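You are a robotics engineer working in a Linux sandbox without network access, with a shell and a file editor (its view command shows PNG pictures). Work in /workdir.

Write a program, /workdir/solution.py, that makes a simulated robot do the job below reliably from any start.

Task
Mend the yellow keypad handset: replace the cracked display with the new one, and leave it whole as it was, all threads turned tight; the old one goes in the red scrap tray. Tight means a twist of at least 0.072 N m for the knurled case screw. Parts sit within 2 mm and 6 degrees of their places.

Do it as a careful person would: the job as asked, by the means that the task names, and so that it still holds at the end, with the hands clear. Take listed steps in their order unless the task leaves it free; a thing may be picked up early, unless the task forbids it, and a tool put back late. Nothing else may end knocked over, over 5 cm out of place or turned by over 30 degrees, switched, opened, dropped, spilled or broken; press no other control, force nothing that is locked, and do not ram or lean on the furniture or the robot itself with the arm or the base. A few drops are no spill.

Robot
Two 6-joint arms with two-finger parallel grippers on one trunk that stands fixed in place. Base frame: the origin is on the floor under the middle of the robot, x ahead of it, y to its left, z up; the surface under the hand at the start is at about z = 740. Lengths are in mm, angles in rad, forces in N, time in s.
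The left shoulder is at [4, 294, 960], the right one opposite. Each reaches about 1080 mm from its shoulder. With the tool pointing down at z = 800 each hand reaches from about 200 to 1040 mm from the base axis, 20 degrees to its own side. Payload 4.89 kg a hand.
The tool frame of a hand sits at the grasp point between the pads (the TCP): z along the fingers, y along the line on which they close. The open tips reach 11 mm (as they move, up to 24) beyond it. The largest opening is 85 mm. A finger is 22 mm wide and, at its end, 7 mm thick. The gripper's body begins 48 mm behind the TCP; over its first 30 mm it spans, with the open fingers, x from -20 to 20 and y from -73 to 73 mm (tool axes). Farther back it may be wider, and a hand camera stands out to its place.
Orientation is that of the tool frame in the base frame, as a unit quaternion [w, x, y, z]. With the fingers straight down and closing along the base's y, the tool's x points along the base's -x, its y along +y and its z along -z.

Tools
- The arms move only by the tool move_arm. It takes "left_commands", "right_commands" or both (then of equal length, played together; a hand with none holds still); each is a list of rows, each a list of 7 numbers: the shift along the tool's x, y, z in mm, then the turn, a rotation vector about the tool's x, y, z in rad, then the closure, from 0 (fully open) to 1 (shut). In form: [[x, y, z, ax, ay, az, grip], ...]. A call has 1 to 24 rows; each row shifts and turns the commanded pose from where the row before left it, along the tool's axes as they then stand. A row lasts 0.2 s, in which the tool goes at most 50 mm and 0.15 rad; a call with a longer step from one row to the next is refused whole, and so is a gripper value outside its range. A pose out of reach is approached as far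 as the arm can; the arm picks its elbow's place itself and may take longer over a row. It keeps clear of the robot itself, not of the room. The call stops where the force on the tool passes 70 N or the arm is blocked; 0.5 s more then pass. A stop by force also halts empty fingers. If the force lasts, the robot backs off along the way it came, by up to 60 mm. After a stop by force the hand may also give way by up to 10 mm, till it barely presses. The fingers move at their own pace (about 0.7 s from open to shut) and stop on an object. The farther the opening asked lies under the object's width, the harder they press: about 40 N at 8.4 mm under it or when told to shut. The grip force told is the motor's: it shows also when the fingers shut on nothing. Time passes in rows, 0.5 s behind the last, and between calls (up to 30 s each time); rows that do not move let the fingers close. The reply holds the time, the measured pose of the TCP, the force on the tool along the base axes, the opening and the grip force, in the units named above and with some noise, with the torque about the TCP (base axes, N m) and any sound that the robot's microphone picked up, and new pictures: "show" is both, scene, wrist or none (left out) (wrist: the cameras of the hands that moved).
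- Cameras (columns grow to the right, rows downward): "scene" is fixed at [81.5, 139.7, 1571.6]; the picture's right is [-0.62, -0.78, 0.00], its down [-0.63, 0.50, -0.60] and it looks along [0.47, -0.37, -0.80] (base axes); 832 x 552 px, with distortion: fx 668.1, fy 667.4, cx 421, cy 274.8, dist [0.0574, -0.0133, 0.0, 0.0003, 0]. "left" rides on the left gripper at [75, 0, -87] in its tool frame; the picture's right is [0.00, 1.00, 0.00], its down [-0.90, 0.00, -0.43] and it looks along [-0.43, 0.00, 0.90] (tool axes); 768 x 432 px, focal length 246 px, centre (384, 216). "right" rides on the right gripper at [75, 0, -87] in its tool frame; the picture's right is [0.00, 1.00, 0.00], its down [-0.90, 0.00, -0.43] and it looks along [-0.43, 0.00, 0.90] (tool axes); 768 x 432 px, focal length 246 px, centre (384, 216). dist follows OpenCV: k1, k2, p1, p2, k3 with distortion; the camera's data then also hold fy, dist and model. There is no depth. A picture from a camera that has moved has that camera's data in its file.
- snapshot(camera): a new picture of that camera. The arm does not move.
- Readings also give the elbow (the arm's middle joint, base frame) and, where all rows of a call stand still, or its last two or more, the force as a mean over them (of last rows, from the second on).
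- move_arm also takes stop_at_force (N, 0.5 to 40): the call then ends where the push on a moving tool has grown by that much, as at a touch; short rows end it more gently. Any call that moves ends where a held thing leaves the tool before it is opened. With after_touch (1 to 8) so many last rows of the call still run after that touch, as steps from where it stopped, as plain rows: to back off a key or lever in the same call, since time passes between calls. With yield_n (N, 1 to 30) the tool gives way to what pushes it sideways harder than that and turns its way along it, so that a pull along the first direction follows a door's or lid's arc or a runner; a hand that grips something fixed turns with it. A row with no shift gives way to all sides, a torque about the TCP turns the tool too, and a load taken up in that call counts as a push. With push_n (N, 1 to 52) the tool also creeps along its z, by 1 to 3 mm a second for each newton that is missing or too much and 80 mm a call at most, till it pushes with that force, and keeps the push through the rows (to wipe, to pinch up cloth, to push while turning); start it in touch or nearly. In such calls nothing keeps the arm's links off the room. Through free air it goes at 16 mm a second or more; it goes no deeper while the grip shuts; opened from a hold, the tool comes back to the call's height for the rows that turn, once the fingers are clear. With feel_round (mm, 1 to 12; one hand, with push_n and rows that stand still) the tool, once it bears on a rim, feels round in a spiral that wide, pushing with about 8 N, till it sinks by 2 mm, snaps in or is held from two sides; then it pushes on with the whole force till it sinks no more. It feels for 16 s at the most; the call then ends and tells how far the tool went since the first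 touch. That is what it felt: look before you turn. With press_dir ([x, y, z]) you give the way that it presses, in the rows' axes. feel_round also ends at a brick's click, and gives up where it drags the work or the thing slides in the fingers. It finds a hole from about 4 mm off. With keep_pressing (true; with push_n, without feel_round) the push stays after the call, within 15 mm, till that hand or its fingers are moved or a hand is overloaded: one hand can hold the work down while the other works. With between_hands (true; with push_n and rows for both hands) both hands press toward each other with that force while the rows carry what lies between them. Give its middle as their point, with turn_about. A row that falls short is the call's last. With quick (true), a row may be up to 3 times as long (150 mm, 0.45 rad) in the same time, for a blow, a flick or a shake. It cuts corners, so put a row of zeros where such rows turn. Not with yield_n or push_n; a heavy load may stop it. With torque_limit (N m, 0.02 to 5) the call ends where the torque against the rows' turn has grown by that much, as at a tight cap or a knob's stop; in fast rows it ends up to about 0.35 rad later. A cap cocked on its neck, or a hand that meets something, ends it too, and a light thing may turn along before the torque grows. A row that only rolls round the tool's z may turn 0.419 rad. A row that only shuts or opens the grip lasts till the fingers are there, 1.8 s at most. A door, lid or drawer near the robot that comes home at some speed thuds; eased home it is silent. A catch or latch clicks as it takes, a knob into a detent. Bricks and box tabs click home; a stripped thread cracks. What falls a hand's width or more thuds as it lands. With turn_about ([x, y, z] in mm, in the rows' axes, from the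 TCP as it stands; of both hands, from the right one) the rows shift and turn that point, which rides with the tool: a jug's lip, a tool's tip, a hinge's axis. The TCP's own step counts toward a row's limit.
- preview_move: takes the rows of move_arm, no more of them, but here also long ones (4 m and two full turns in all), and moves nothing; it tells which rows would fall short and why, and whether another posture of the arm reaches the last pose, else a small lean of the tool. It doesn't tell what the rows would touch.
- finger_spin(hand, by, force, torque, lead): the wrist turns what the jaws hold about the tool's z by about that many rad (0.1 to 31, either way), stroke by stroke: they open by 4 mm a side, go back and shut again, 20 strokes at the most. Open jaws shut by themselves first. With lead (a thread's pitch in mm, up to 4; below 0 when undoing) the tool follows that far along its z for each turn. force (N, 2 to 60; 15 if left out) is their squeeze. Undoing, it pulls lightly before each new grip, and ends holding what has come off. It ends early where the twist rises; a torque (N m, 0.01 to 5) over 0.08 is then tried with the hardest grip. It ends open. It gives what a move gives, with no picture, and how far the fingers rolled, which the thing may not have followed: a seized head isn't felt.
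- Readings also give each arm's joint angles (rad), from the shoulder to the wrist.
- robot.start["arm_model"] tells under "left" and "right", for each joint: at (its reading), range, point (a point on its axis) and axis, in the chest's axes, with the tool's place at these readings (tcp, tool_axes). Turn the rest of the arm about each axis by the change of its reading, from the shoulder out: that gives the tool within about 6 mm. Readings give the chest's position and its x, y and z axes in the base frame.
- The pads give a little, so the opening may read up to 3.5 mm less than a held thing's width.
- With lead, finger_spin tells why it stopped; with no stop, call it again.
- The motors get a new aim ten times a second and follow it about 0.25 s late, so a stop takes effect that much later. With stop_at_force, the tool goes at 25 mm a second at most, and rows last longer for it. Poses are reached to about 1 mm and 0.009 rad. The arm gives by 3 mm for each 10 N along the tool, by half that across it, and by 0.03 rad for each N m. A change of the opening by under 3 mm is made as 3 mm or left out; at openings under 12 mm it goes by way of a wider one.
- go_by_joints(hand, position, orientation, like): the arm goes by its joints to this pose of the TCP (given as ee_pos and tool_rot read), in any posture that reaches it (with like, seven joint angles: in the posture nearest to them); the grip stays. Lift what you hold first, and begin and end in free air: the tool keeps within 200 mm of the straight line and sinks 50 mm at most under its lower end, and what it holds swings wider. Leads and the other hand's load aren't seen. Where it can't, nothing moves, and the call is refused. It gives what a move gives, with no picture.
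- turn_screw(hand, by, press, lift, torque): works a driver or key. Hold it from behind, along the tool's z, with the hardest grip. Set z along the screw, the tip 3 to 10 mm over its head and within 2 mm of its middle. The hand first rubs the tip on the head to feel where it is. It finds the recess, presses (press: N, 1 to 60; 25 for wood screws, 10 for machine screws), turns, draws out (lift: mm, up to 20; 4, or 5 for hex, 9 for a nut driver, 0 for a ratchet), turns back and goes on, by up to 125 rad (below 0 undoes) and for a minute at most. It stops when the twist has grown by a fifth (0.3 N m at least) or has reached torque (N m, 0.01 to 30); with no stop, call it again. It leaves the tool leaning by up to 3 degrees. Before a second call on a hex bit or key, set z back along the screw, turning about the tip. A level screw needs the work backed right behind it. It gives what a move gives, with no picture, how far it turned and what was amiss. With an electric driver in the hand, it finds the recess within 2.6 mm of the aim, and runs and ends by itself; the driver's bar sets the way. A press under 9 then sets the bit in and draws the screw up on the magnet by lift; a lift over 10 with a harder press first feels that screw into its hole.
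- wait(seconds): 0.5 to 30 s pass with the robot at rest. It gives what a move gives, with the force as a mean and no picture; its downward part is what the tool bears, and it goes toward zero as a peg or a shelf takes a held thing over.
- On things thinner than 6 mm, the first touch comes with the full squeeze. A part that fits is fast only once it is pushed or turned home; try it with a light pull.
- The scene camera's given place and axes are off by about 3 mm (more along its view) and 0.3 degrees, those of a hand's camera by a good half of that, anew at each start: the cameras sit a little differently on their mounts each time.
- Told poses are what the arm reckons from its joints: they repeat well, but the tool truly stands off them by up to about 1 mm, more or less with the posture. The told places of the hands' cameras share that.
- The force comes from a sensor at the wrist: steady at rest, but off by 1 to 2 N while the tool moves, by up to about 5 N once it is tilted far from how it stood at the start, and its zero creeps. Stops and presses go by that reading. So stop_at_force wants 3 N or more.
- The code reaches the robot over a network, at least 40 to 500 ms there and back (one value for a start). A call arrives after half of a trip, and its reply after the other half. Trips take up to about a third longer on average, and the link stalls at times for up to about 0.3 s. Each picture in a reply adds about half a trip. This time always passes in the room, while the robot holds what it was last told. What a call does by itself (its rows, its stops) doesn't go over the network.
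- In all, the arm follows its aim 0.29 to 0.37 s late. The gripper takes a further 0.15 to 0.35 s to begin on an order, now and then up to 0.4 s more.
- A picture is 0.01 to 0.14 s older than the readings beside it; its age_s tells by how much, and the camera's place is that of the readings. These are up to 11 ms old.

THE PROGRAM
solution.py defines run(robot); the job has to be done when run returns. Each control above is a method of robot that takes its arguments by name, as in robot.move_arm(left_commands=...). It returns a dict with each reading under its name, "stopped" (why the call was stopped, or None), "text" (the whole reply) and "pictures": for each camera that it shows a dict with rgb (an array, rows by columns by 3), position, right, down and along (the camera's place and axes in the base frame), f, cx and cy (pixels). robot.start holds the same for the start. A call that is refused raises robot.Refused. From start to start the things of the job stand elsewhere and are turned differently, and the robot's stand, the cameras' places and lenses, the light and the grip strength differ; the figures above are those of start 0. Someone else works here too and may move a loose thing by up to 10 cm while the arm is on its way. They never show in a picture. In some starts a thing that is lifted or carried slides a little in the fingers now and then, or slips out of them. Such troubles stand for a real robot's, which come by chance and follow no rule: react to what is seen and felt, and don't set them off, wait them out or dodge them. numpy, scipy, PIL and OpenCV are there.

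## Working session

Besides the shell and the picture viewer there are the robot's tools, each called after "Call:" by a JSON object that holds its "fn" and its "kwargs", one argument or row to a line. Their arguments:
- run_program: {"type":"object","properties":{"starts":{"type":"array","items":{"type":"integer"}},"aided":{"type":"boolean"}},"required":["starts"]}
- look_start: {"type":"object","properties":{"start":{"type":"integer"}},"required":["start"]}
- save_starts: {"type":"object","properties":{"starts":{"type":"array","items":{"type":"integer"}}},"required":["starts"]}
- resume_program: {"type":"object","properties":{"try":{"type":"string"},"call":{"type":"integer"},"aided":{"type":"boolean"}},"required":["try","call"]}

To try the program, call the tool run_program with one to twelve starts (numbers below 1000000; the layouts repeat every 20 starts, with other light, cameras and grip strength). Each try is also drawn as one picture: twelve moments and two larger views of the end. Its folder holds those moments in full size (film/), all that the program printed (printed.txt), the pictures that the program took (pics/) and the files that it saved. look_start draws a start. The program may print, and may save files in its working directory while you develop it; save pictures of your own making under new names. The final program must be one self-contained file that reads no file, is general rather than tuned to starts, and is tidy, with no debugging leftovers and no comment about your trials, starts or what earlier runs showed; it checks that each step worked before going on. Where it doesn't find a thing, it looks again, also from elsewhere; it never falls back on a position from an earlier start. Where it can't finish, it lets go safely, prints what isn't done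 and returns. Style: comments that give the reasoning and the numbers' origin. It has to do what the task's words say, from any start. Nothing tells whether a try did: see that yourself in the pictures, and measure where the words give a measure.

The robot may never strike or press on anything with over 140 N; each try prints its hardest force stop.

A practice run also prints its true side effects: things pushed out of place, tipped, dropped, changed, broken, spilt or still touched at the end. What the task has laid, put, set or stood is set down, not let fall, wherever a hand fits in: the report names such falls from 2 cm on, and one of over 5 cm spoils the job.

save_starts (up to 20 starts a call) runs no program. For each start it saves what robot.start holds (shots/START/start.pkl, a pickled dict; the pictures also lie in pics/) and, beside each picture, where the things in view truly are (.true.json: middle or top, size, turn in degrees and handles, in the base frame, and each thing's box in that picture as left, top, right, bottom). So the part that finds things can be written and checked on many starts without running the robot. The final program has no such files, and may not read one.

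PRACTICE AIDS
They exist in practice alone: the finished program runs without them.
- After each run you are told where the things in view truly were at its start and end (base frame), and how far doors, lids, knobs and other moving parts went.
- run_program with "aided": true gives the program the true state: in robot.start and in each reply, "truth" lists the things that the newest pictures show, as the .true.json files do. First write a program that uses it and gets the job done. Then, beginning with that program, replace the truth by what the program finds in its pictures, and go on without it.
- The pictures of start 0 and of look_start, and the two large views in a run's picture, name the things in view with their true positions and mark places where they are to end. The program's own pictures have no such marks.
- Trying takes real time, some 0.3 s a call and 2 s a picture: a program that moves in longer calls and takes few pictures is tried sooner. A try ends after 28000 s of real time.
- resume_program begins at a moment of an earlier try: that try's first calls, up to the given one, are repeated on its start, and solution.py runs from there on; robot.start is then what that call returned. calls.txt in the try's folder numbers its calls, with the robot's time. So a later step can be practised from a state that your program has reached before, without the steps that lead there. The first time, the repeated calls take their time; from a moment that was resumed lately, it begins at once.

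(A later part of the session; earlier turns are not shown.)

```bash
cd /workdir && for r in 036 038 040 041 046; do d=$(ls -d runs/${r}_*); echo "######## $d"; cat $d/printed.txt | sed 's/; se screw 634,-339,753 y54 t0//; s/; set body 735,-210,762 y0 t0//' | cut -c1-200 | head -48; done; tail -45 runs/040_start34/solution.py
```

```text
######## runs/036_start34
OFF (0, 0) [673.80 -210.70 807.50 | 2 -2 -2] F [ 0.5 -0.4  0.1] Tz -0.02 w 13.6
   low True [673.80 -210.40 801.50 | 2 -2 -2] F [-0.1 -0.4  0.5] Tz 0.0 w 13.6
  display 755,-210,764 y1 t0; retainer 735,-210,765 y0 t0; nt cover 735,-210,768 y0 t0; se screw 674,-210,778 y53 t0
   back [673.70 -210.50 802.00 | 2 -4 795] F [ 0.27  0.12 -1.36] Tz -0.13 w 13.2
   up [673.60 -210.60 808.00 | 0 -2 799] F [-0.04  0.18 -1.6 ] Tz -0.04 w 13.2
  display 755,-210,770 y1 t1; retainer 735,-210,771 y0 t1; nt cover 735,-210,773 y1 t1; se screw 674,-210,784 y54 t1; set body 735,-210,768 y0 t1
OFF (0.4, 0) [673.90 -210.40 806.60 | -2 -4 0] F [ 0.5  0.3 -1.6] Tz 0.01 w 13.2
   low True [673.70 -210.50 801.30 | -4 -8 0] F [-0.6  0.5  0.6] Tz 0.0 w 13.2
  display 755,-210,764 y0 t0; retainer 735,-210,765 y0 t0; nt cover 735,-210,768 y0 t0; se screw 675,-210,778 y9 t0
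   back [673.80 -210.30 802.40 | -4 -4 795] F [ 0.18 -0.09 -0.04] Tz 0.0 w 13.2
   up [673.70 -210.40 808.80 | -4 -4 792] F [-0.17  0.36  0.  ] Tz -0.01 w 13.2
  display 755,-210,764 y0 t0; retainer 735,-210,765 y0 t0; nt cover 735,-210,768 y0 t0; se screw 674,-210,785 y54 t0
OFF (0.8, 0) [674.60 -210.60 807.40 | -6 -2 4] F [-0.2  0.4  0.1] Tz 0.01 w 13.2
   low True [674.90 -210.50 803.10 | -6 -2 4] F [0.1 0.4 0.3] Tz -0.01 w 13.2
  display 755,-210,764 y0 t0; retainer 736,-210,765 y0 t0; nt cover 736,-210,768 y0 t0; se screw 675,-211,780 y9 t2
   back [674.50 -210.70 804.10 | -4 -4 797] F [-0.1   0.02 -0.22] Tz 0.01 w 13.2
   up [674.50 -210.80 808.90 | -4 -4 797] F [-0.08 -0.04 -0.57] Tz -0.01 w 13.2
  display 755,-210,764 y0 t0; retainer 736,-210,765 y0 t0; nt cover 736,-210,768 y0 t0; se screw 675,-211,786 y54 t2
OFF (-0.4, 0) [673.00 -210.60 807.50 | -8 -2 -2] F [-0.2  0.  -0.2] Tz 0.0 w 13.2
   low True [673.40 -210.80 802.60 | -8 -2 -6] F [0.2 0.  0.4] Tz 0.01 w 13.2
  display 755,-210,764 y0 t0; retainer 736,-210,765 y0 t0; nt cover 736,-210,768 y0 t0; se screw 673,-211,780 y8 t2
   back [673.40 -210.70 803.70 | -2 -4 795] F [0.13 0.32 0.35] Tz 0.0 w 13.2
   up [673.40 -210.70 808.80 | -2 -4 795] F [ 0.08  0.35 -0.15] Tz 0.0 w 13.2
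  display 755,-210,764 y0 t0; retainer 736,-210,765 y0 t0; nt cover 736,-210,768 y0 t0; se screw 674,-211,786 y54 t2
OFF (0, 0.4) [673.60 -210.10 807.70 | 0 -8 -6] F [-0.2  0.1  0. ] Tz -0.01 w 13.2
   low True [673.40 -210.10 800.70 | -2 -6 -6] F [ 0.  -0.1  0.5] Tz 0.02 w 13.2
  display 756,-210,765 y0 t2; retainer 735,-210,766 y0 t1; nt cover 735,-210,768 y0 t1; se screw 674,-210,778 y8 t0
   back [673.60 -210.10 801.40 | -2 -2 797] F [ 0.36  0.36 -1.79] Tz -0.08 w 13.6
   up [673.70 -210.30 808.40 | 0 0 797] F [-0.03  0.26 -1.52] Tz -0.01 w 13.6
  display 756,-210,769 y1 t2; retainer 735,-210,771 y1 t2; nt cover 735,-210,774 y0 t2; se screw 674,-210,786 y11 t3; set body 734,-210,767 y0 t3
OFF (0, -0.4) [673.60 -211.10 807.20 | -2 -2 -6] F [0.5 1.7 0.5] Tz 0.01 w 13.6
   low True [674.30 -210.60 805.80 | -2 -4 -8] F [ 2.3  0.9 -1.9] Tz 0.0 w 13.6
  display 757,-210,767 y1 t1; retainer 735,-210,769 y1 t2; nt cover 735,-210,771 y0 t2; se screw 675,-211,783 y-35 t2; set body 735,-210,765 y0 t2
   back [673.40 -210.90 808.00 | -2 -2 799] F [ 0.56  0.66 -0.17] Tz 0.0 w 13.6
   up [673.40 -210.80 809.70 | -2 -2 799] F [ 0.1   0.52 -0.16] Tz 0.01 w 13.6
  display 756,-210,767 y1 t1; retainer 735,-210,769 y1 t2; nt cover 735,-210,771 y0 t2; se screw 674,-211,787 y11 t3; set body 734,-210,765 y0 t3
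OFF (-0.7, 0) [673.10 -210.60 808.20 | -4 -2 2] F [0.1 0.  0.1] Tz 0.0 w 13.6
   low True [673.20 -210.60 807.40 | -4 -2 2] F [ 0.4 -0.1  0.5] Tz 0.0 w 13.6
  display 755,-210,767 y1 t1; retainer 734,-210,769 y1 t2; nt cover 734,-210,772 y0 t2; se screw 674,-211,784 y-34 t3; set body 734,-210,765 y0 t3
   back [673.10 -210.90 808.10 | 0 -2 795] F [ 0.45 -0.51 -1.07] Tz -0.06 w 13.6
   up [673.10 -210.90 808.20 | 0 -2 795] F [ 0.14 -0.31 -1.17] Tz -0.05 w 13.6
  display 756,-210,768 y2 t3; retainer 735,-210,770 y1 t3; nt cover 735,-210,773 y1 t4; se screw 674,-210,785 y-31 t4; set body 734,-210,766 y1 t4
OFF (0, 0.7) [674.00 -210.10 807.00 | -2 -4 2] F [0.2 0.8 0.1] Tz 0.02 w 13.6
   low True [673.10 -210.00 800.70 | -2 -2 2] F [0.2 0.4 0.8] Tz 0.02 w 13.6
  display 757,-210,765 y1 t2; retainer 736,-210,766 y0 t1; nt cover 736,-210,768 y0 t1; se screw 674,-210,778 y-77 t0
   back [673.40 -210.10 801.80 | 2 -2 797] F [ 0.02  0.33 -0.16] Tz 0.0 w 13.6
   up [673.00 -210.10 808.50 | 2 -2 797] F [-0.08  0.15 -0.1 ] Tz -0.01 w 13.6
  display 757,-210,765 y0 t2; retainer 736,-210,766 y0 t1; nt cover 736,-210,768 y0 t1; se screw 675,-209,786 y-31 t0
######## runs/038_start34
OFF (0.3, 0) 2 False [673.80 -210.40 803.10 | 4 -4 -1569] F [ 0.5 -0.2  0. ] Tz 0.0 w 13.2
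  display 755,-210,764 y1 t0; retainer 735,-210,765 y0 t0; nt cover 735,-210,768 y0 t0; se screw 674,-210,780 y-45 t1
OFF (-0.4, 0) 0 True [673.10 -210.20 801.40 | 2 -2 -1569] F [0.8 0.3 0.8] Tz 0.0 w 13.2
  display 759,-210,766 y1 t3; retainer 736,-210,767 y0 t1; nt cover 735,-210,769 y0 t1; se screw 674,-210,778 y-45 t1
OFF (-0.9, 0) 0 True [672.00 -210.40 803.40 | 2 2 -1576] F [-0.1  0.5  0.5] Tz 0.02 w 13.2
  display 759,-210,765 y1 t2; retainer 736,-210,766 y0 t1; nt cover 735,-210,768 y0 t1; se screw 673,-210,780 y-46 t0
OFF (1.0, 0) 0 True [673.80 -210.50 801.20 | 2 4 -1576] F [0.5 0.5 0.5] Tz 0.01 w 13.2
  display 759,-210,765 y1 t2; retainer 736,-210,766 y0 t1; nt cover 735,-210,768 y0 t1; se screw 674,-210,778 y-46 t0
OFF (0.3, 0.8) 0 True [673.40 -210.00 801.30 | -0 -4 -1574] F [-0.1  0.   0.9] Tz 0.01 w 13.2
  display 759,-210,765 y1 t2; retainer 736,-210,766 y0 t1; nt cover 735,-210,768 y0 t1; se screw 674,-210,778 y-45 t0
OFF (0.3, -0.8) 2 False [673.20 -211.50 804.00 | -2 2 -1568] F [-0.1  0.6  0.5] Tz 0.01 w 13.2
  display 759,-210,765 y1 t2; retainer 736,-210,766 y0 t1; nt cover 735,-210,768 y0 t1; se screw 674,-211,780 y-45 t0
OFF (0.3, 1.5) 2 False [673.40 -209.20 803.50 | -2 2 -1568] F [0.5 0.6 0.3] Tz 0.01 w 13.2
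  display 759,-210,766 y1 t2; retainer 736,-209,767 y0 t1; nt cover 735,-208,770 y1 t2; se screw 674,-210,779 y-45 t0; set body 735,-210,763 y0 t1
  STUCK [673.60 -209.50 804.90 | -4 2 -1568] F [ 1.18 -0.55 -2.09] Tz 0.01 w 13.2
######## runs/040_start34
OFF (0, 0) err thread [0.8 0.2] err cover [1.32 0.61] z 805.3 [0.  0.4 0.3]
  display 755,-210,764 y0 t0; retainer 735,-210,765 y0 t0; nt cover 736,-210,768 y0 t0; se screw 674,-210,778 y-47 t0
    seen [673.98 -209.38 776.56 | 0 0 0] 0.8297872340425532
    shut [673.80 -210.00 801.80 | -4 -2 -1576] F [-0.48  0.16  0.4 ] Tz 0.02 w 13.6
      display 755,-210,764 y0 t0; retainer 735,-210,765 y0 t0; nt cover 736,-210,768 y0 t0; se screw 675,-210,778 y-47 t0
OFF (0.8, 0) err thread [ 1.12 -0.32] err cover [ 1.32 -0.5 ] z 805.3 [ 0.   0.5 -0.3]
  display 755,-210,764 y0 t0; retainer 735,-210,765 y0 t0; nt cover 736,-210,768 y0 t0; se screw 677,-210,777 y-58 t31
    seen [673.45 -208.87 776.56 | -0 -0 -0] 0.30612244897959184
######## runs/041_start34
hover [673.00 -210.20 806.30 | 4 -4 -1569] F [0.09 0.15 0.18] Tz -0.01 w 13.6
       cover [733.99 -210.25 761.13 | -2 4 6] 0.99  display 755,-210,764 t0; se screw 674,-210,783 t0; set body 735,-210,762 t0
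z 803.8 [672.90 -210.20 803.60 | 4 -4 -1569] F [-0.25 -0.06  0.32] Tz 0.0 w 13.6
       cover [733.97 -210.33 761.16 | -2 2 6] 0.97  display 755,-210,764 t0; se screw 674,-210,780 t0; set body 735,-210,762 t0
   up [673.00 -210.20 805.30 | 4 -4 -1569] F [-0.1   0.15  0.18] Tz 0.0 w 13.6
       cover [733.93 -210.33 761.16 | -2 4 6] 0.98  display 755,-210,764 t0; se screw 674,-210,782 t0; set body 735,-210,762 t0
z 803.3 [673.00 -210.20 803.50 | 4 -4 -1569] F [-0.16  0.32  0.17] Tz 0.01 w 13.6
       cover [733.99 -210.36 761.06 | -2 3 6] 0.98  display 755,-210,764 t0; se screw 674,-210,780 t0; set body 735,-210,762 t0
   up [672.90 -210.10 805.40 | 4 -4 -1569] F [-0.32  0.26 -0.17] Tz 0.0 w 13.6
       cover [733.78 -210.20 761.28 | -2 3 6] 0.98  display 755,-210,764 t0; se screw 674,-210,782 t0; set body 735,-210,762 t0
z 802.9 [673.10 -210.30 802.70 | 4 -4 -1569] F [ 0.08  0.31 -0.09] Tz 0.0 w 13.6
       cover [734.03 -210.47 761.17 | -2 3 6] 1.00  display 755,-210,764 t0; se screw 674,-210,779 t0; set body 735,-210,762 t0
   up [673.20 -210.30 804.80 | 4 -4 -1569] F [-0.01  0.18 -0.27] Tz -0.01 w 13.6
       cover [734.09 -210.43 761.13 | -2 3 6] 0.98  display 755,-210,764 t0; se screw 674,-210,781 t0; set body 735,-210,762 t0
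z 802.5 [673.20 -210.30 802.70 | 4 -4 -1569] F [ 0.13  0.07 -0.02] Tz 0.01 w 13.6
       cover [734.05 -210.47 761.15 | -2 4 6] 0.99  display 755,-210,764 t0; se screw 674,-210,779 t0; set body 735,-210,762 t0
   up [673.10 -210.30 804.50 | 4 -4 -1569] F [ 0.08  0.04 -0.34] Tz -0.01 w 13.6
       cover [733.86 -210.43 761.26 | -2 4 7] 0.99  display 755,-210,764 t0; se screw 674,-210,781 t0; set body 735,-210,762 t0
z 802.1 [673.30 -210.20 801.50 | 4 -4 -1569] F [ 0.67 -0.17 -0.53] Tz 0.02 w 13.6
       cover [733.91 -210.31 761.25 | 2 3 2] 0.99  display 755,-210,764 t0; se screw 674,-210,778 t0; set body 735,-210,762 t0
   up [673.50 -210.10 803.60 | 2 -2 -1576] F [ 0.68  0.29 -1.39] Tz 0.02 w 13.6
       cover [733.97 -210.27 763.00 | 1 7 1] 0.99  display 755,-210,766 t0; se screw 674,-210,780 t0; set body 735,-210,764 t0
z 801.7 [673.50 -210.10 801.50 | 2 -2 -1576] F [-0.1   0.21 -0.72] Tz 0.01 w 13.6
       cover [734.05 -210.22 761.07 | -1 4 2] 0.99  display 755,-210,764 t0; se screw 674,-210,778 t0; set body 735,-210,762 t0
   up [673.40 -210.20 803.10 | -0 -0 -1576] F [ 0.36  0.14 -1.64] Tz 0.01 w 13.6
       cover [733.81 -210.30 762.46 | -0 9 1] 0.99  display 755,-210,765 t0; se screw 674,-210,779 t0; set body 735,-210,763 t0
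z 801.3 [673.40 -210.00 801.70 | 2 -2 -1578] F [-0.21  0.1  -0.48] Tz 0.01 w 13.6
       cover [733.99 -210.13 761.34 | -1 3 2] 1.00  display 755,-210,764 t0; se screw 674,-210,778 t0; set body 735,-210,762 t0
   up [673.60 -210.20 802.50 | 2 -2 -1578] F [ 0.31  0.15 -1.58] Tz 0.0 w 13.6
       cover [734.04 -210.32 761.85 | -1 8 2] 0.99  display 755,-210,765 t0; se screw 674,-210,779 t0; set body 735,-210,762 t0
######## runs/046_start34
   stands [-1.29 -0.43  2.8 ] 0.234375
lower screw: it does not stand in its hole
   stands [ 0.47 -0.32  2.8 ] 0.7734375
lower screw: twist 0.099 N m after 32.2 rad
lower screw: head -0.1 mm against before
   lies [ 0.16 -0.44  0.05] [-0.56  2.57 -4.32] 0.9782608695652174 [-0.   -0.01 -0.01 -0.    0.    0.    0.  ]
True True
done: turn the case screws tight

    def look(self):
        picture = self.robot.snapshot(camera=self.side)['pictures'][self.side]
        return View(picture, self.at @ FLIP, self.opening, self.mount)


np.set_printoptions(suppress=True, precision=2, linewidth=220)
def p6(T):
    t = twist(T); return '[%.2f %.2f %.2f | %.0f %.0f %.0f]' % (*t[:3], *(t[3:] * 1000))
def truth(robot, tag=''):
    r = robot.snapshot(camera='right')
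    print(tag, '; '.join(f"{t['name'][-8:]} {t['centre'][0]:.0f},{t['centre'][1]:.0f},{t['centre'][2]:.0f} y{t['yaw'] + 90:.0f} t{t.get('tilt')}" for t in r.get('truth', []) if 'centre' in t and any(n in t['name'] for n in ('new display', 'retainer', 'cover', 'case screw', 'handset'))))
def st(hand, tag=''):
    print(tag, p6(hand.at), 'F', hand.force, 'Tz', hand.torque, 'w', hand.opening)


STATE = b'\x80\x04\x95\xac\x1a\x01\x00\x00\x00\x00\x00}\x94(\x8c\x04step\x94K\x08\x8c\x05bench\x94\x8c\x16numpy._core.multiarray\x94\x8c\x06scalar\x94\x93\x94\x8c\x05numpy\x94\x8c\x05dtype\x94\x93\x94\x8c\x02f8\x94\x89\x88\x87\x94R\x94(K\x03\x8c\x01<\x94NNNJ\xff\xff\xff\xffJ\xff\xff\xff\xffK\x00t\x94bC\x08Z\x05\xbd\xff\xae\x1b\x87@\x94\x86\x94R\x94\x8c\x05mount\x94h\x03\x8c\x0c_reconstruct\x94\x93\x94h\x06\x8c\x07ndarray\x94\x93\x94K\x00\x85\x94C\x01b\x94\x87\x94R\x94(K\x01K\x04K\x04\x86\x94h\x0b\x89C\x80\xd2\xe8\x98\xe7\xf4\xff\xef?D\xfe\xa4`]\x90Y?s\xf7\xcf\xfc\xcdag\xbf\na\xb0\xb1\x83P\xce?\xce\xfe\x1dw\xcf{Y\xbfi\xe4\xf9]\xfa\xff\xef?\x94n\xa5V<\'\\?\xf3\x01D\xb9,\r\xf3\xbf\xfb\xbf\x9aIigg?\x86\x94;\xb3\x93\x14\\\xbf\x14\'\x81\\\xf4\xff\xef?\x98\xc8!\xde\x04\x01\xfe?\x00\x00\x00\x00\x00\x00\x00\x00\x00\x00\x00\x00\x00\x00\x00\x00\x00\x00\x00\x00\x00\x00\x00\x00\x00\x00\x00\x00\x00\x00\xf0?\x94t\x94b\x8c\x03aim\x94h\x13h\x15K\x00\x85\x94h\x17\x87\x94R\x94(K\x01K\x04K\x04\x86\x94h\x0b\x89C\x80\xf5\x98(\x08\xe6\xff\xef?\x1a\x01\xb6\xff{Mt\xbf\xa7\xc2\x1a@O\x04=\xbfc\x05\xa7&q\xea\x86@n\x8d\t\x8d_Mt?C\xf4\x95-\xe6\xff\xef?\x81(\xe3\xb5zy/\xbf_K\x92U\xfeDj\xc0d\xd1\xe7\xf8/\x18=?\xbb\xfa\x07\xc1\xbd//?%\xc9\xe5\xbb\xff\xff\xef?\xdb\xd4\xfa\x02{\\\x89@\x00\x00\x00\x00\x00\x00\x00\x00\x00\x00\x00\x00\x00\x00\x00\x00\x00\x00\x00\x00\x00\x00\x00\x00\x00\x00\x00\x00\x00\x00\xf0?\x94t\x94b\x8c\x07closure\x94G?\xc8\x18\x18\x18\x18\x18\x18\x8c\x06things\x94}\x94(\x8c\x07handset\x94h\x13h\x15K\x00\x85\x94h\x17\x87\x94R\x94(K\x01K\x04K\x04\x86\x94h\x0b\x89C\x80\x83\x8f!\x82\xe4\xff\xef?=X\xff$\x12\xf9t\xbf\x00\x00\x00\x00\x00\x00\x00\x006\xe4I/\xc9\xe9\x86@=X\xff$\x12\xf9t?\x83\x8f!\x82\xe4\xff\xef?\x00\x00\x00\x00\x00\x00\x00\x00m\xc2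]Q\x19@j\xc0\x00\x00\x00\x00\x00\x00\x00\x00\x00\x00\x00\x00\x00\x00\x00\x00\x00\x00\x00\x00\x00\x00\xf0?\xc9\xfb9\x17\xaf\xcb\x87@\x00\x00\x00\x00\x00\x00\x00\x00\x00\x00\x00\x00\x00\x00\x00\x00\x00\x00\x00\x00\x00\x00\x00\x00\x00\x00\x00\x00\x00\x00\xf0?\x94t\x94bh\x13h\x15K\x00\x85\x94h\x17\x87\x94R\x94(K\x01K\xe6K\t\x86\x94h\x0b\x89B\xb0@\x00\x0033333\x03Q@\xb5\x81N\x1b\xe844\xc0\x00\x00\x00\x00\x00\x00\'@\x00\x00\x00\x00\x00\x00\xf0?\x00\x00\x00\x00\x00\x00\x00\x00\x00\x00\x00\x00\x00\x00\xe0?\x00\x00\x00\x00\x00\x00\xe0?\x00\x00\x00\x00\x00\x00\xf0\xbf\x00\x00\x00\x00\x00\x00\'@33333\x03Q@R\xb8\x1e\x85\xebQ1\xc0\x00\x00\x00\x00\x00\x00\'@\x00\x00\x00\x00\x00\x00\xf0?\x00\x00\x00\x00\x00\x00\x00\x00\x00\x00\x00\x00\x00\x00\xe0?\x00\x00\x00\x00\x00\x00\xe0?\x00\x00\x00\x00\x00\x00\xf0\xbf\x00\x00\x00\x00\x00\x00\'@33333\x03Q@\xde\xdd\xdd\xdd\xdd\xdd,\xc0\x00\x00\x00\x00\x00\x00\'@\x00\x00\x00\x00\x00\x00\xf0?\x00\x00\x00\x00\x00\x00\x00\x00\x00\x00\x00\x00\x00\x00\xe0?\x00\x00\x00\x00\x00\x00\xe0?\x00\x00\x00\x00\x00\x00\xf0\xbf\x00\x00\x00\x00\x00\x00\'@33333\x03Q@\x17K~\xb1\xe4\x17\'\xc0\x00\x00\x00\x00\x00\x00\'@\x00\x00\x00\x00\x00\x00\xf0?\x00\x00\x00\x00\x00\x00\x00\x00\x00\x00\x00\x00\x00\x00\xe0?\x00\x00\x00\x00\x00\x00\xe0?\x00\x00\x00\x00\x00\x00\xf0\xbf\x00\x00\x00\x00\x00\x00\'@33333\x03Q@R\xb8\x1e\x85\xebQ!\xc0\x00\x00\x00\x00\x00\x00\'@\x00\x00\x00\x00\x00\x00\xf0?\x00\x00\x00\x00\x00\x00\x00\x00\x00\x00\x00\x00\x00\x00\xe0?\x00\x00\x00\x00\x00\x00\xe0?\x00\x00\x00\x00\x00\x00\xf0\xbf\x00\x00\x00\x00\x00\x00\'@33333\x03Q@\x19K~\xb1\xe4\x17\x17\xc0\x00\x00\x00\x00\x00\x00\'@\x00\x00\x00\x00\x00\x00\xf0?\x00\x00\x00\x00\x00\x00\x00\x00\x00\x00\x00\x00\x00\x00\xe0?\x00\x00\x00\x00\x00\x00\xe0?\x00\x00\x00\x00\x00\x00\xf0\xbf\x00\x00\x00\x00\x00\x00\'@33333\x03Q@\x16K~\xb1\xe4\x17\x07\xc0\x00\x00\x00\x00\x00\x00\'@\x00\x00\x00\x00\x00\x00\xf0?\x00\x00\x00\x00\x00\x00\x00\x00\x00\x00\x00\<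 truncated 277547 characters >ff\x1c@\x17\xa5\x08\x7fU\xa7\xef?:a\x8en\x10\xc8\xc2?\x00\x00\x00\x00\x00\x00\x00\x00\x00\x00\x00\x00\x00\x00\x00\x00\x00\x00\x00\x00\x00\x00\x00\x00ffffff\x1c@5YC$\xdb0\x1a@>(\xe4\x7f\xea=\xfa?ffffff\x1c@\xd70\x92\xfb~\n\xef?\x1a_!{\xf9\x19\xcf?\x00\x00\x00\x00\x00\x00\x00\x00\x00\x00\x00\x00\x00\x00\x00\x00\x00\x00\x00\x00\x00\x00\x00\x00ffffff\x1c@\xd1\x010\xdc\xf3k\x19@\xe2bHS*1\x02@ffffff\x1c@\xe5\x86\xf6\x04!!\xee?\xdd\x1f\xabu\x9a\x8f\xd5?\x00\x00\x00\x00\x00\x00\x00\x00\x00\x00\x00\x00\x00\x00\x00\x00\x00\x00\x00\x00\x00\x00\x00\x00ffffff\x1c@IH\x13\xbe_h\x18@B&V\x88\x85\x16\x07@ffffff\x1c@s\xc7<\xf4z\xed\xec?\xc0\\\xe1\t\x10]\xdb?\x00\x00\x00\x00\x00\x00\x00\x00\x00\x00\x00\x00\x00\x00\x00\x00\x00\x00\x00\x00\x00\x00\x00\x00ffffff\x1c@\x04uM\xc2\x9e(\x17@\xe0\x0fk\xd2\xf4\xc2\x0b@ffffff\x1c@>n\x19E\x83r\xeb?\xed\xff"\x99\x87s\xe0?\x00\x00\x00\x00\x00\x00\x00\x00\x00\x00\x00\x00\x00\x00\x00\x00\x00\x00\x00\x00\x00\x00\x00\x00ffffff\x1c@\x1fz\xb5<\xc5\xaf\x15@\xad6^=y\x15\x10@ffffff\x1c@A\x87\xf3G\xe0\xb3\xe9?5p\xe1\xfc\xf7\x0f\xe3?\x00\x00\x00\x00\x00\x00\x00\x00\x00\x00\x00\x00\x00\x00\x00\x00\x00\x00\x00\x00\x00\x00\x00\x00ffffff\x1c@<\x04\nEt\x01\x14@\xa6\xe7V\xc4\xd0!\x12@ffffff\x1c@\xaf\xafj"\xdf\xb5\xe7?\x9f\xec\x8c4i}\xe5?\x00\x00\x00\x00\x00\x00\x00\x00\x00\x00\x00\x00\x00\x00\x00\x00\x00\x00\x00\x00\x00\x00\x00\x00ffffff\x1c@\xa6\xe7V\xc4\xd0!\x12@<\x04\nEt\x01\x14@ffffff\x1c@\x9f\xec\x8c4i}\xe5?\xaf\xafj"\xdf\xb5\xe7?\x00\x00\x00\x00\x00\x00\x00\x00\x00\x00\x00\x00\x00\x00\x00\x00\x00\x00\x00\x00\x00\x00\x00\x00ffffff\x1c@\xae6^=y\x15\x10@\x1ez\xb5<\xc5\xaf\x15@ffffff\x1c@6p\xe1\xfc\xf7\x0f\xe3?@\x87\xf3G\xe0\xb3\xe9?\x00\x00\x00\x00\x00\x00\x00\x00\x00\x00\x00\x00\x00\x00\x00\x00\x00\x00\x00\x00\x00\x00\x00\x00ffffff\x1c@\xe0\x0fk\xd2\xf4\xc2\x0b@\x04uM\xc2\x9e(\x17@ffffff\x1c@\xed\xff"\x99\x87s\xe0?>n\x19E\x83r\xeb?\x00\x00\x00\x00\x00\x00\x00\x00\x00\x00\x00\x00\x00\x00\x00\x00\x00\x00\x00\x00\x00\x00\x00\x00ffffff\x1c@D&V\x88\x85\x16\x07@IH\x13\xbe_h\x18@ffffff\x1c@\xc2\\\xe1\t\x10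]\xdb?s\xc7<\xf4z\xed\xec?\x00\x00\x00\x00\x00\x00\x00\x00\x00\x00\x00\x00\x00\x00\x00\x00\x00\x00\x00\x00\x00\x00\x00\x00ffffff\x1c@\xe2bHS*1\x02@\xd1\x010\xdc\xf3k\x19@ffffff\x1c@\xdd\x1f\xabu\x9a\x8f\xd5?\xe5\x86\xf6\x04!!\xee?\x00\x00\x00\x00\x00\x00\x00\x00\x00\x00\x00\x00\x00\x00\x00\x00\x00\x00\x00\x00\x00\x00\x00\x00ffffff\x1c@A(\xe4\x7f\xea=\xfa?5YC$\xdb0\x1a@ffffff\x1c@\x1e_!{\xf9\x19\xcf?\xd70\x92\xfb~\n\xef?\x00\x00\x00\x00\x00\x00\x00\x00\x00\x00\x00\x00\x00\x00\x00\x00\x00\x00\x00\x00\x00\x00\x00\x00ffffff\x1c@\x12D\x90\xba\x9b\xb1\xef?KK/#0\xb5\x1a@ffffff\x1c@:a\x8en\x10\xc8\xc2?\x17\xa5\x08\x7fU\xa7\xef?\x00\x00\x00\x00\x00\x00\x00\x00\x00\x00\x00\x00\x00\x00\x00\x00\x00\x00\x00\x00\x00\x00\x00\x00ffffff\x1c@^\xaec\x03~2\xd5?bt\xee\x97\xac\xf7\x1a@ffffff\x1c@$\xd8\r\xf1e\x1f\xa9?~my\xe3!\xf6\xef?\x00\x00\x00\x00\x00\x00\x00\x00\x00\x00\x00\x00\x00\x00\x00\x00\x00\x00\x00\x00\x00\x00\x00\x00ffffff\x1c@I\xaec\x03~2\xd5\xbfbt\xee\x97\xac\xf7\x1a@ffffff\x1c@\x0b\xd8\r\xf1e\x1f\xa9\xbf~my\xe3!\xf6\xef?\x00\x00\x00\x00\x00\x00\x00\x00\x00\x00\x00\x00\x00\x00\x00\x00\x00\x00\x00\x00\x00\x00\x00\x00ffffff\x1c@\x0eD\x90\xba\x9b\xb1\xef\xbfKK/#0\xb5\x1a@ffffff\x1c@8a\x8en\x10\xc8\xc2\xbf\x17\xa5\x08\x7fU\xa7\xef?\x00\x00\x00\x00\x00\x00\x00\x00\x00\x00\x00\x00\x00\x00\x00\x00\x00\x00\x00\x00\x00\x00\x00\x00ffffff\x1c@<(\xe4\x7f\xea=\xfa\xbf5YC$\xdb0\x1a@ffffff\x1c@\x18_!{\xf9\x19\xcf\xbf\xd70\x92\xfb~\n\xef?\x00\x00\x00\x00\x00\x00\x00\x00\x00\x00\x00\x00\x00\x00\x00\x00\x00\x00\x00\x00\x00\x00\x00\x00ffffff\x1c@\xe2bHS*1\x02\xc0\xd1\x010\xdc\xf3k\x19@ffffff\x1c@\xdc\x1f\xabu\x9a\x8f\xd5\xbf\xe5\x86\xf6\x04!!\xee?\x00\x00\x00\x00\x00\x00\x00\x00\x00\x00\x00\x00\x00\x00\x00\x00\x00\x00\x00\x00\x00\x00\x00\x00ffffff\x1c@A&V\x88\x85\x16\x07\xc0IH\x13\xbe_h\x18@ffffff\x1c@\xbf\\\xe1\t\x10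]\xdb\xbfs\xc7<\xf4z\xed\xec?\x00\x00\x00\x00\x00\x00\x00\x00\x00\x00\x00\x00\x00\x00\x00\x00\x00\x00\x00\x00\x00\x00\x00\x00ffffff\x1c@\xe0\x0fk\xd2\xf4\xc2\x0b\xc0\x04uM\xc2\x9e(\x17@ffffff\x1c@\xed\xff"\x99\x87s\xe0\xbf>n\x19E\x83r\xeb?\x00\x00\x00\x00\x00\x00\x00\x00\x00\x00\x00\x00\x00\x00\x00\x00\x00\x00\x00\x00\x00\x00\x00\x00ffffff\x1c@\xad6^=y\x15\x10\xc0\x1fz\xb5<\xc5\xaf\x15@ffffff\x1c@5p\xe1\xfc\xf7\x0f\xe3\xbfA\x87\xf3G\xe0\xb3\xe9?\x00\x00\x00\x00\x00\x00\x00\x00\x00\x00\x00\x00\x00\x00\x00\x00\x00\x00\x00\x00\x00\x00\x00\x00ffffff\x1c@\xa6\xe7V\xc4\xd0!\x12\xc0<\x04\nEt\x01\x14@ffffff\x1c@\x9f\xec\x8c4i}\xe5\xbf\xaf\xafj"\xdf\xb5\xe7?\x00\x00\x00\x00\x00\x00\x00\x00\x00\x00\x00\x00\x00\x00\x00\x00\x00\x00\x00\x00\x00\x00\x00\x00ffffff\x1c@<\x04\nEt\x01\x14\xc0\xa6\xe7V\xc4\xd0!\x12@ffffff\x1c@\xaf\xafj"\xdf\xb5\xe7\xbf\x9f\xec\x8c4i}\xe5?\x00\x00\x00\x00\x00\x00\x00\x00\x00\x00\x00\x00\x00\x00\x00\x00\x00\x00\x00\x00\x00\x00\x00\x00ffffff\x1c@\x1ez\xb5<\xc5\xaf\x15\xc0\xae6^=y\x15\x10@ffffff\x1c@@\x87\xf3G\xe0\xb3\xe9\xbf6p\xe1\xfc\xf7\x0f\xe3?\x00\x00\x00\x00\x00\x00\x00\x00\x00\x00\x00\x00\x00\x00\x00\x00\x00\x00\x00\x00\x00\x00\x00\x00ffffff\x1c@\x04uM\xc2\x9e(\x17\xc0\xe0\x0fk\xd2\xf4\xc2\x0b@ffffff\x1c@>n\x19E\x83r\xeb\xbf\xed\xff"\x99\x87s\xe0?\x00\x00\x00\x00\x00\x00\x00\x00\x00\x00\x00\x00\x00\x00\x00\x00\x00\x00\x00\x00\x00\x00\x00\x00ffffff\x1c@IH\x13\xbe_h\x18\xc0E&V\x88\x85\x16\x07@ffffff\x1c@s\xc7<\xf4z\xed\xec\xbf\xc3\\\xe1\t\x10]\xdb?\x00\x00\x00\x00\x00\x00\x00\x00\x00\x00\x00\x00\x00\x00\x00\x00\x00\x00\x00\x00\x00\x00\x00\x00ffffff\x1c@\xd1\x010\xdc\xf3k\x19\xc0\xe3bHS*1\x02@ffffff\x1c@\xe5\x86\xf6\x04!!\xee\xbf\xde\x1f\xabu\x9a\x8f\xd5?\x00\x00\x00\x00\x00\x00\x00\x00\x00\x00\x00\x00\x00\x00\x00\x00\x00\x00\x00\x00\x00\x00\x00\x00ffffff\x1c@5YC$\xdb0\x1a\xc0C(\xe4\x7f\xea=\xfa?ffffff\x1c@\xd70\x92\xfb~\n\xef\xbf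 _!{\xf9\x19\xcf?\x00\x00\x00\x00\x00\x00\x00\x00\x00\x00\x00\x00\x00\x00\x00\x00\x00\x00\x00\x00\x00\x00\x00\x00ffffff\x1c@KK/#0\xb5\x1a\xc0\x15D\x90\xba\x9b\xb1\xef?ffffff\x1c@\x17\xa5\x08\x7fU\xa7\xef\xbf<a\x8en\x10\xc8\xc2?\x00\x00\x00\x00\x00\x00\x00\x00\x00\x00\x00\x00\x00\x00\x00\x00\x00\x00\x00\x00\x00\x00\x00\x00ffffff\x1c@bt\xee\x97\xac\xf7\x1a\xc0f\xaec\x03~2\xd5?ffffff\x1c@~my\xe3!\xf6\xef\xbf-\xd8\r\xf1e\x1f\xa9?\x00\x00\x00\x00\x00\x00\x00\x00\x00\x00\x00\x00\x00\x00\x00\x00\x00\x00\x00\x00\x00\x00\x00\x00ffffff\x1c@bt\xee\x97\xac\xf7\x1a\xc0B\xaec\x03~2\xd5\xbfffffff\x1c@~my\xe3!\xf6\xef\xbf\x02\xd8\r\xf1e\x1f\xa9\xbf\x00\x00\x00\x00\x00\x00\x00\x00\x00\x00\x00\x00\x00\x00\x00\x00\x00\x00\x00\x00\x00\x00\x00\x00ffffff\x1c@KK/#0\xb5\x1a\xc0\x0bD\x90\xba\x9b\xb1\xef\xbfffffff\x1c@\x17\xa5\x08\x7fU\xa7\xef\xbf6a\x8en\x10\xc8\xc2\xbf\x00\x00\x00\x00\x00\x00\x00\x00\x00\x00\x00\x00\x00\x00\x00\x00\x00\x00\x00\x00\x00\x00\x00\x00ffffff\x1c@5YC$\xdb0\x1a\xc0;(\xe4\x7f\xea=\xfa\xbfffffff\x1c@\xd70\x92\xfb~\n\xef\xbf\x16_!{\xf9\x19\xcf\xbf\x00\x00\x00\x00\x00\x00\x00\x00\x00\x00\x00\x00\x00\x00\x00\x00\x00\x00\x00\x00\x00\x00\x00\x00ffffff\x1c@\xd1\x010\xdc\xf3k\x19\xc0\xe1bHS*1\x02\xc0ffffff\x1c@\xe5\x86\xf6\x04!!\xee\xbf\xdb\x1f\xabu\x9a\x8f\xd5\xbf\x00\x00\x00\x00\x00\x00\x00\x00\x00\x00\x00\x00\x00\x00\x00\x00\x00\x00\x00\x00\x00\x00\x00\x00ffffff\x1c@IH\x13\xbe_h\x18\xc0@&V\x88\x85\x16\x07\xc0ffffff\x1c@s\xc7<\xf4z\xed\xec\xbf\xbe\\\xe1\t\x10]\xdb\xbf\x00\x00\x00\x00\x00\x00\x00\x00\x00\x00\x00\x00\x00\x00\x00\x00\x00\x00\x00\x00\x00\x00\x00\x00ffffff\x1c@\x05uM\xc2\x9e(\x17\xc0\xde\x0fk\xd2\xf4\xc2\x0b\xc0ffffff\x1c@?n\x19E\x83r\xeb\xbf\xec\xff"\x99\x87s\xe0\xbf\x00\x00\x00\x00\x00\x00\x00\x00\x00\x00\x00\x00\x00\x00\x00\x00\x00\x00\x00\x00\x00\x00\x00\x00ffffff\x1c@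 z\xb5<\xc5\xaf\x15\xc0\xac6^=y\x15\x10\xc0ffffff\x1c@B\x87\xf3G\xe0\xb3\xe9\xbf4p\xe1\xfc\xf7\x0f\xe3\xbf\x00\x00\x00\x00\x00\x00\x00\x00\x00\x00\x00\x00\x00\x00\x00\x00\x00\x00\x00\x00\x00\x00\x00\x00ffffff\x1c@<\x04\nEt\x01\x14\xc0\xa5\xe7V\xc4\xd0!\x12\xc0ffffff\x1c@\xb0\xafj"\xdf\xb5\xe7\xbf\x9e\xec\x8c4i}\xe5\xbf\x00\x00\x00\x00\x00\x00\x00\x00\x00\x00\x00\x00\x00\x00\x00\x00\x00\x00\x00\x00\x00\x00\x00\x00ffffff\x1c@\xa7\xe7V\xc4\xd0!\x12\xc0;\x04\nEt\x01\x14\xc0ffffff\x1c@\xa0\xec\x8c4i}\xe5\xbf\xae\xafj"\xdf\xb5\xe7\xbf\x00\x00\x00\x00\x00\x00\x00\x00\x00\x00\x00\x00\x00\x00\x00\x00\x00\x00\x00\x00\x00\x00\x00\x00ffffff\x1c@\xae6^=y\x15\x10\xc0\x1dz\xb5<\xc5\xaf\x15\xc0ffffff\x1c@7p\xe1\xfc\xf7\x0f\xe3\xbf?\x87\xf3G\xe0\xb3\xe9\xbf\x00\x00\x00\x00\x00\x00\x00\x00\x00\x00\x00\x00\x00\x00\x00\x00\x00\x00\x00\x00\x00\x00\x00\x00ffffff\x1c@\xe2\x0fk\xd2\xf4\xc2\x0b\xc0\x03uM\xc2\x9e(\x17\xc0ffffff\x1c@\xee\xff"\x99\x87s\xe0\xbf=n\x19E\x83r\xeb\xbf\x00\x00\x00\x00\x00\x00\x00\x00\x00\x00\x00\x00\x00\x00\x00\x00\x00\x00\x00\x00\x00\x00\x00\x00ffffff\x1c@E&V\x88\x85\x16\x07\xc0IH\x13\xbe_h\x18\xc0ffffff\x1c@\xc4\\\xe1\t\x10]\xdb\xbfs\xc7<\xf4z\xed\xec\xbf\x00\x00\x00\x00\x00\x00\x00\x00\x00\x00\x00\x00\x00\x00\x00\x00\x00\x00\x00\x00\x00\x00\x00\x00ffffff\x1c@\xe4bHS*1\x02\xc0\xd1\x010\xdc\xf3k\x19\xc0ffffff\x1c@\xdf\x1f\xabu\x9a\x8f\xd5\xbf\xe5\x86\xf6\x04!!\xee\xbf\x00\x00\x00\x00\x00\x00\x00\x00\x00\x00\x00\x00\x00\x00\x00\x00\x00\x00\x00\x00\x00\x00\x00\x00ffffff\x1c@E(\xe4\x7f\xea=\xfa\xbf5YC$\xdb0\x1a\xc0ffffff\x1c@"_!{\xf9\x19\xcf\xbf\xd70\x92\xfb~\n\xef\xbf\x00\x00\x00\x00\x00\x00\x00\x00\x00\x00\x00\x00\x00\x00\x00\x00\x00\x00\x00\x00\x00\x00\x00\x00ffffff\x1c@\x19D\x90\xba\x9b\xb1\xef\xbfKK/#0\xb5\x1a\xc0ffffff\x1c@>a\x8en\x10\xc8\xc2\xbf\x17\xa5\x08\x7fU\xa7\xef\xbf\x00\x00\x00\x00\x00\x00\x00\x00\x00\x00\x00\x00\x00\x00\x00\x00\x00\x00\x00\x00\x00\x00\x00\x00ffffff\x1c@n\xaec\x03~2\xd5\xbfbt\xee\x97\xac\xf7\x1a\xc0ffffff\x1c@6\xd8\r\xf1e\x1f\xa9\xbf~my\xe3!\xf6\xef\xbf\x00\x00\x00\x00\x00\x00\x00\x00\x00\x00\x00\x00\x00\x00\x00\x00\x00\x00\x00\x00\x00\x00\x00\x00ffffff\x1c@;\xaec\x03~2\xd5?bt\xee\x97\xac\xf7\x1a\xc0ffffff\x1c@\xfa\xd7\r\xf1e\x1f\xa9?~my\xe3!\xf6\xef\xbf\x00\x00\x00\x00\x00\x00\x00\x00\x00\x00\x00\x00\x00\x00\x00\x00\x00\x00\x00\x00\x00\x00\x00\x00ffffff\x1c@\x06D\x90\xba\x9b\xb1\xef?KK/#0\xb5\x1a\xc0ffffff\x1c@3a\x8en\x10\xc8\x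c2?\x17\xa5\x08\x7fU\xa7\xef\xbf\x00\x00\x00\x00\x00\x00\x00\x00\x00\x00\x00\x00\x00\x00\x00\x00\x00\x00\x00\x00\x00\x00\x00\x00ffffff\x1c@9(\xe4\x7f\xea=\xfa?5YC$\xdb0\x1a\xc0ffffff\x1c@\x14_!{\xf9\x19\xcf?\xd70\x92\xfb~\n\xef\xbf\x00\x00\x00\x00\x00\x00\x00\x00\x00\x00\x00\x00\x00\x00\x00\x00\x00\x00\x00\x00\x00\x00\x00\x00ffffff\x1c@\xe0bHS*1\x02@\xd2\x010\xdc\xf3k\x19\xc0ffffff\x1c@\xda\x1f\xabu\x9a\x8f\xd5?\xe6\x86\xf6\x04!!\xee\xbf\x00\x00\x00\x00\x00\x00\x00\x00\x00\x00\x00\x00\x00\x00\x00\x00\x00\x00\x00\x00\x00\x00\x00\x00ffffff\x1c@?&V\x88\x85\x16\x07@JH\x13\xbe_h\x18\xc0ffffff\x1c@\xbd\\\xe1\t\x10]\xdb?t\xc7<\xf4z\xed\xec\xbf\x00\x00\x00\x00\x00\x00\x00\x00\x00\x00\x00\x00\x00\x00\x00\x00\x00\x00\x00\x00\x00\x00\x00\x00ffffff\x1c@\xde\x0fk\xd2\xf4\xc2\x0b@\x05uM\xc2\x9e(\x17\xc0ffffff\x1c@\xec\xff"\x99\x87s\xe0??n\x19E\x83r\xeb\xbf\x00\x00\x00\x00\x00\x00\x00\x00\x00\x00\x00\x00\x00\x00\x00\x00\x00\x00\x00\x00\x00\x00\x00\x00ffffff\x1c@\xac6^=y\x15\x10@ z\xb5<\xc5\xaf\x15\xc0ffffff\x1c@4p\xe1\xfc\xf7\x0f\xe3?B\x87\xf3G\xe0\xb3\xe9\xbf\x00\x00\x00\x00\x00\x00\x00\x00\x00\x00\x00\x00\x00\x00\x00\x00\x00\x00\x00\x00\x00\x00\x00\x00ffffff\x1c@\xa5\xe7V\xc4\xd0!\x12@<\x04\nEt\x01\x14\xc0ffffff\x1c@\x9e\xec\x8c4i}\xe5?\xb0\xafj"\xdf\xb5\xe7\xbf\x00\x00\x00\x00\x00\x00\x00\x00\x00\x00\x00\x00\x00\x00\x00\x00\x00\x00\x00\x00\x00\x00\x00\x00ffffff\x1c@;\x04\nEt\x01\x14@\xa7\xe7V\xc4\xd0!\x12\xc0ffffff\x1c@\xae\xafj"\xdf\xb5\xe7?\xa0\xec\x8c4i}\xe5\xbf\x00\x00\x00\x00\x00\x00\x00\x00\x00\x00\x00\x00\x00\x00\x00\x00\x00\x00\x00\x00\x00\x00\x00\x00ffffff\x1c@\x1dz\xb5<\xc5\xaf\x15@\xae6^=y\x15\x10\xc0ffffff\x1c@?\x87\xf3G\xe0\xb3\xe9?7p\xe1\xfc\xf7\x0f\xe3\xbf\x00\x00\x00\x00\x00\x00\x00\x00\x00\x00\x00\x00\x00\x00\x00\x00\x00\x00\x00\x00\x00\x00\x00\x00ffffff\x1c@\x03uM\xc2\x9e(\x17@\xe2\x0fk\xd2\xf4\xc2\x0b\xc0ffffff\x1c@=n\x19E\x83r\xeb?\xee\xff"\x99\x87s\xe0\xbf\x00\x00\x00\x00\x00\x00\x00\x00\x00\x00\x00\x00\x00\x00\x00\x00\x00\x00\x00\x00\x00\x00\x00\x00ffffff\x1c@HH\x13\xbe_h\x18@F&V\x88\x85\x16\x07\xc0ffffff\x1c@r\xc7<\xf4z\xed\xec?\xc5\\\xe1\t\x10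]\xdb\xbf\x00\x00\x00\x00\x00\x00\x00\x00\x00\x00\x00\x00\x00\x00\x00\x00\x00\x00\x00\x00\x00\x00\x00\x00ffffff\x1c@\xd0\x010\xdc\xf3k\x19@\xe5bHS*1\x02\xc0ffffff\x1c@\xe4\x86\xf6\x04!!\xee?\xe0\x1f\xabu\x9a\x8f\xd5\xbf\x00\x00\x00\x00\x00\x00\x00\x00\x00\x00\x00\x00\x00\x00\x00\x00\x00\x00\x00\x00\x00\x00\x00\x00ffffff\x1c@5YC$\xdb0\x1a@F(\xe4\x7f\xea=\xfa\xbfffffff\x1c@\xd70\x92\xfb~\n\xef?$_!{\xf9\x19\xcf\xbf\x00\x00\x00\x00\x00\x00\x00\x00\x00\x00\x00\x00\x00\x00\x00\x00\x00\x00\x00\x00\x00\x00\x00\x00ffffff\x1c@KK/#0\xb5\x1a@\x1eD\x90\xba\x9b\xb1\xef\xbfffffff\x1c@\x17\xa5\x08\x7fU\xa7\xef?Aa\x8en\x10\xc8\xc2\xbf\x00\x00\x00\x00\x00\x00\x00\x00\x00\x00\x00\x00\x00\x00\x00\x00\x00\x00\x00\x00\x00\x00\x00\x00ffffff\x1c@bt\xee\x97\xac\xf7\x1a@t\xaec\x03~2\xd5\xbfffffff\x1c@~my\xe3!\xf6\xef?>\xd8\r\xf1e\x1f\xa9\xbf\x00\x00\x00\x00\x00\x00\x00\x00\x00\x00\x00\x00\x00\x00\x00\x00\x00\x00\x00\x00\x00\x00\x00\x00ffffff\x1c@\x94t\x94b\x86\x94\x8c\x0bupper screw\x94h\x13h\x15K\x00\x85\x94h\x17\x87\x94R\x94(K\x01K\x04K\x04\x86\x94h\x0b\x89C\x80q\xb6a\xda\xff\xff\xef?\x1f\x88y\x8aO\x888?\x01\xba\x15\x00\xcd\xf3\xcc\xbe;\xea\xba\x06d\xc5\x83@d\xa9\xf3\x90O\x888\xbf\xb4Tb\xda\xff\xff\xef?\xfb*(\xb6\x97\xa0\xbc\xbeRQi\x7f\xb9,u\xc0\x16\xd2\xd5\xb7m\xf2\xcc>\xe8\xf6\xf9\x1f$\xa6\xbc>8\xfb\xfe\xff\xff\xff\xef?\xde\xb3x?\x9a{\x87@\x00\x00\x00\x00\x00\x00\x00\x00\x00\x00\x00\x00\x00\x00\x00\x00\x00\x00\x00\x00\x00\x00\x00\x00\x00\x00\x00\x00\x00\x00\xf0?\x94t\x94bh\xb0\x86\x94uu.'


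import pickle
OFFS = [(0,0),(0.8,0),(0,0.8),(-0.8,0),(0,-0.8),(1.1,0),(0,1.1),(-1.1,0),(0,-1.1),(1.4,0),(0,1.4),(-1.4,0),(0,-1.4),(1.8,0),(0,1.8)]
Z = 804.9
def run(robot):
    S = pickle.loads(STATE)
    hand = Hand(robot, 'right'); hand.closure = 1.0
    R = Rotation.from_rotvec((-0.3487,-0.3485,1.5423)).as_matrix()
    hand.mount = pose(R.T @ np.array([75, 0, -88.0])) @ S['mount']
    H = S['things']['handset'][0]
    c = np.array([673.5, -210.3])
    for D in OFFS:
        hand.to(flat(*(c + D), 812, -np.pi/2)).arrive()
        v = hand.look(); v.hide(SCREW_EDGES, hand.at @ flat(0, 0, -25.45)); H, q = v.fit(COVER_EDGES, H, LEVEL)
        hand.to(flat(*(c + D), Z, -np.pi/2), 3).arrive()
        print('OFF', D, 'err thread', hand.at[:2,3] - c, 'err cover', hand.at[:2,3] - apply(H, (-61,0,0))[:2], 'z', hand.at[2,3], hand.force)
        hand.jaws(18).rest(2).go(); truth(robot)
        v = hand.look(); T, q = v.fit(SCREW_EDGES, flat(*c, 761.46+11.5+3.6), (2, 2, 0.01, .001, .001, .001)); print('    seen', p6(T), q)
        if q < 0.6 or apart(T, flat(*c, 0)) > 1.2: break
        c = T[:2, 3]
        hand.jaws(24).by(4).to(flat(*c, 801.9, -np.pi/2), 3).arrive()
        hand.jaws(0).go(); st(hand, '    shut'); truth(robot, '    ')
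        hand.by(-1.2).roll(1.2).go(); hand.by(2.7).roll(-2.4).go()
        hand.by(2, 1).rest(2).go()
        if hand.force[2] < -1: 
            st(hand, '  STUCK'); break
        hand.to(at_height(hand.aim, 812), 3).go()
```

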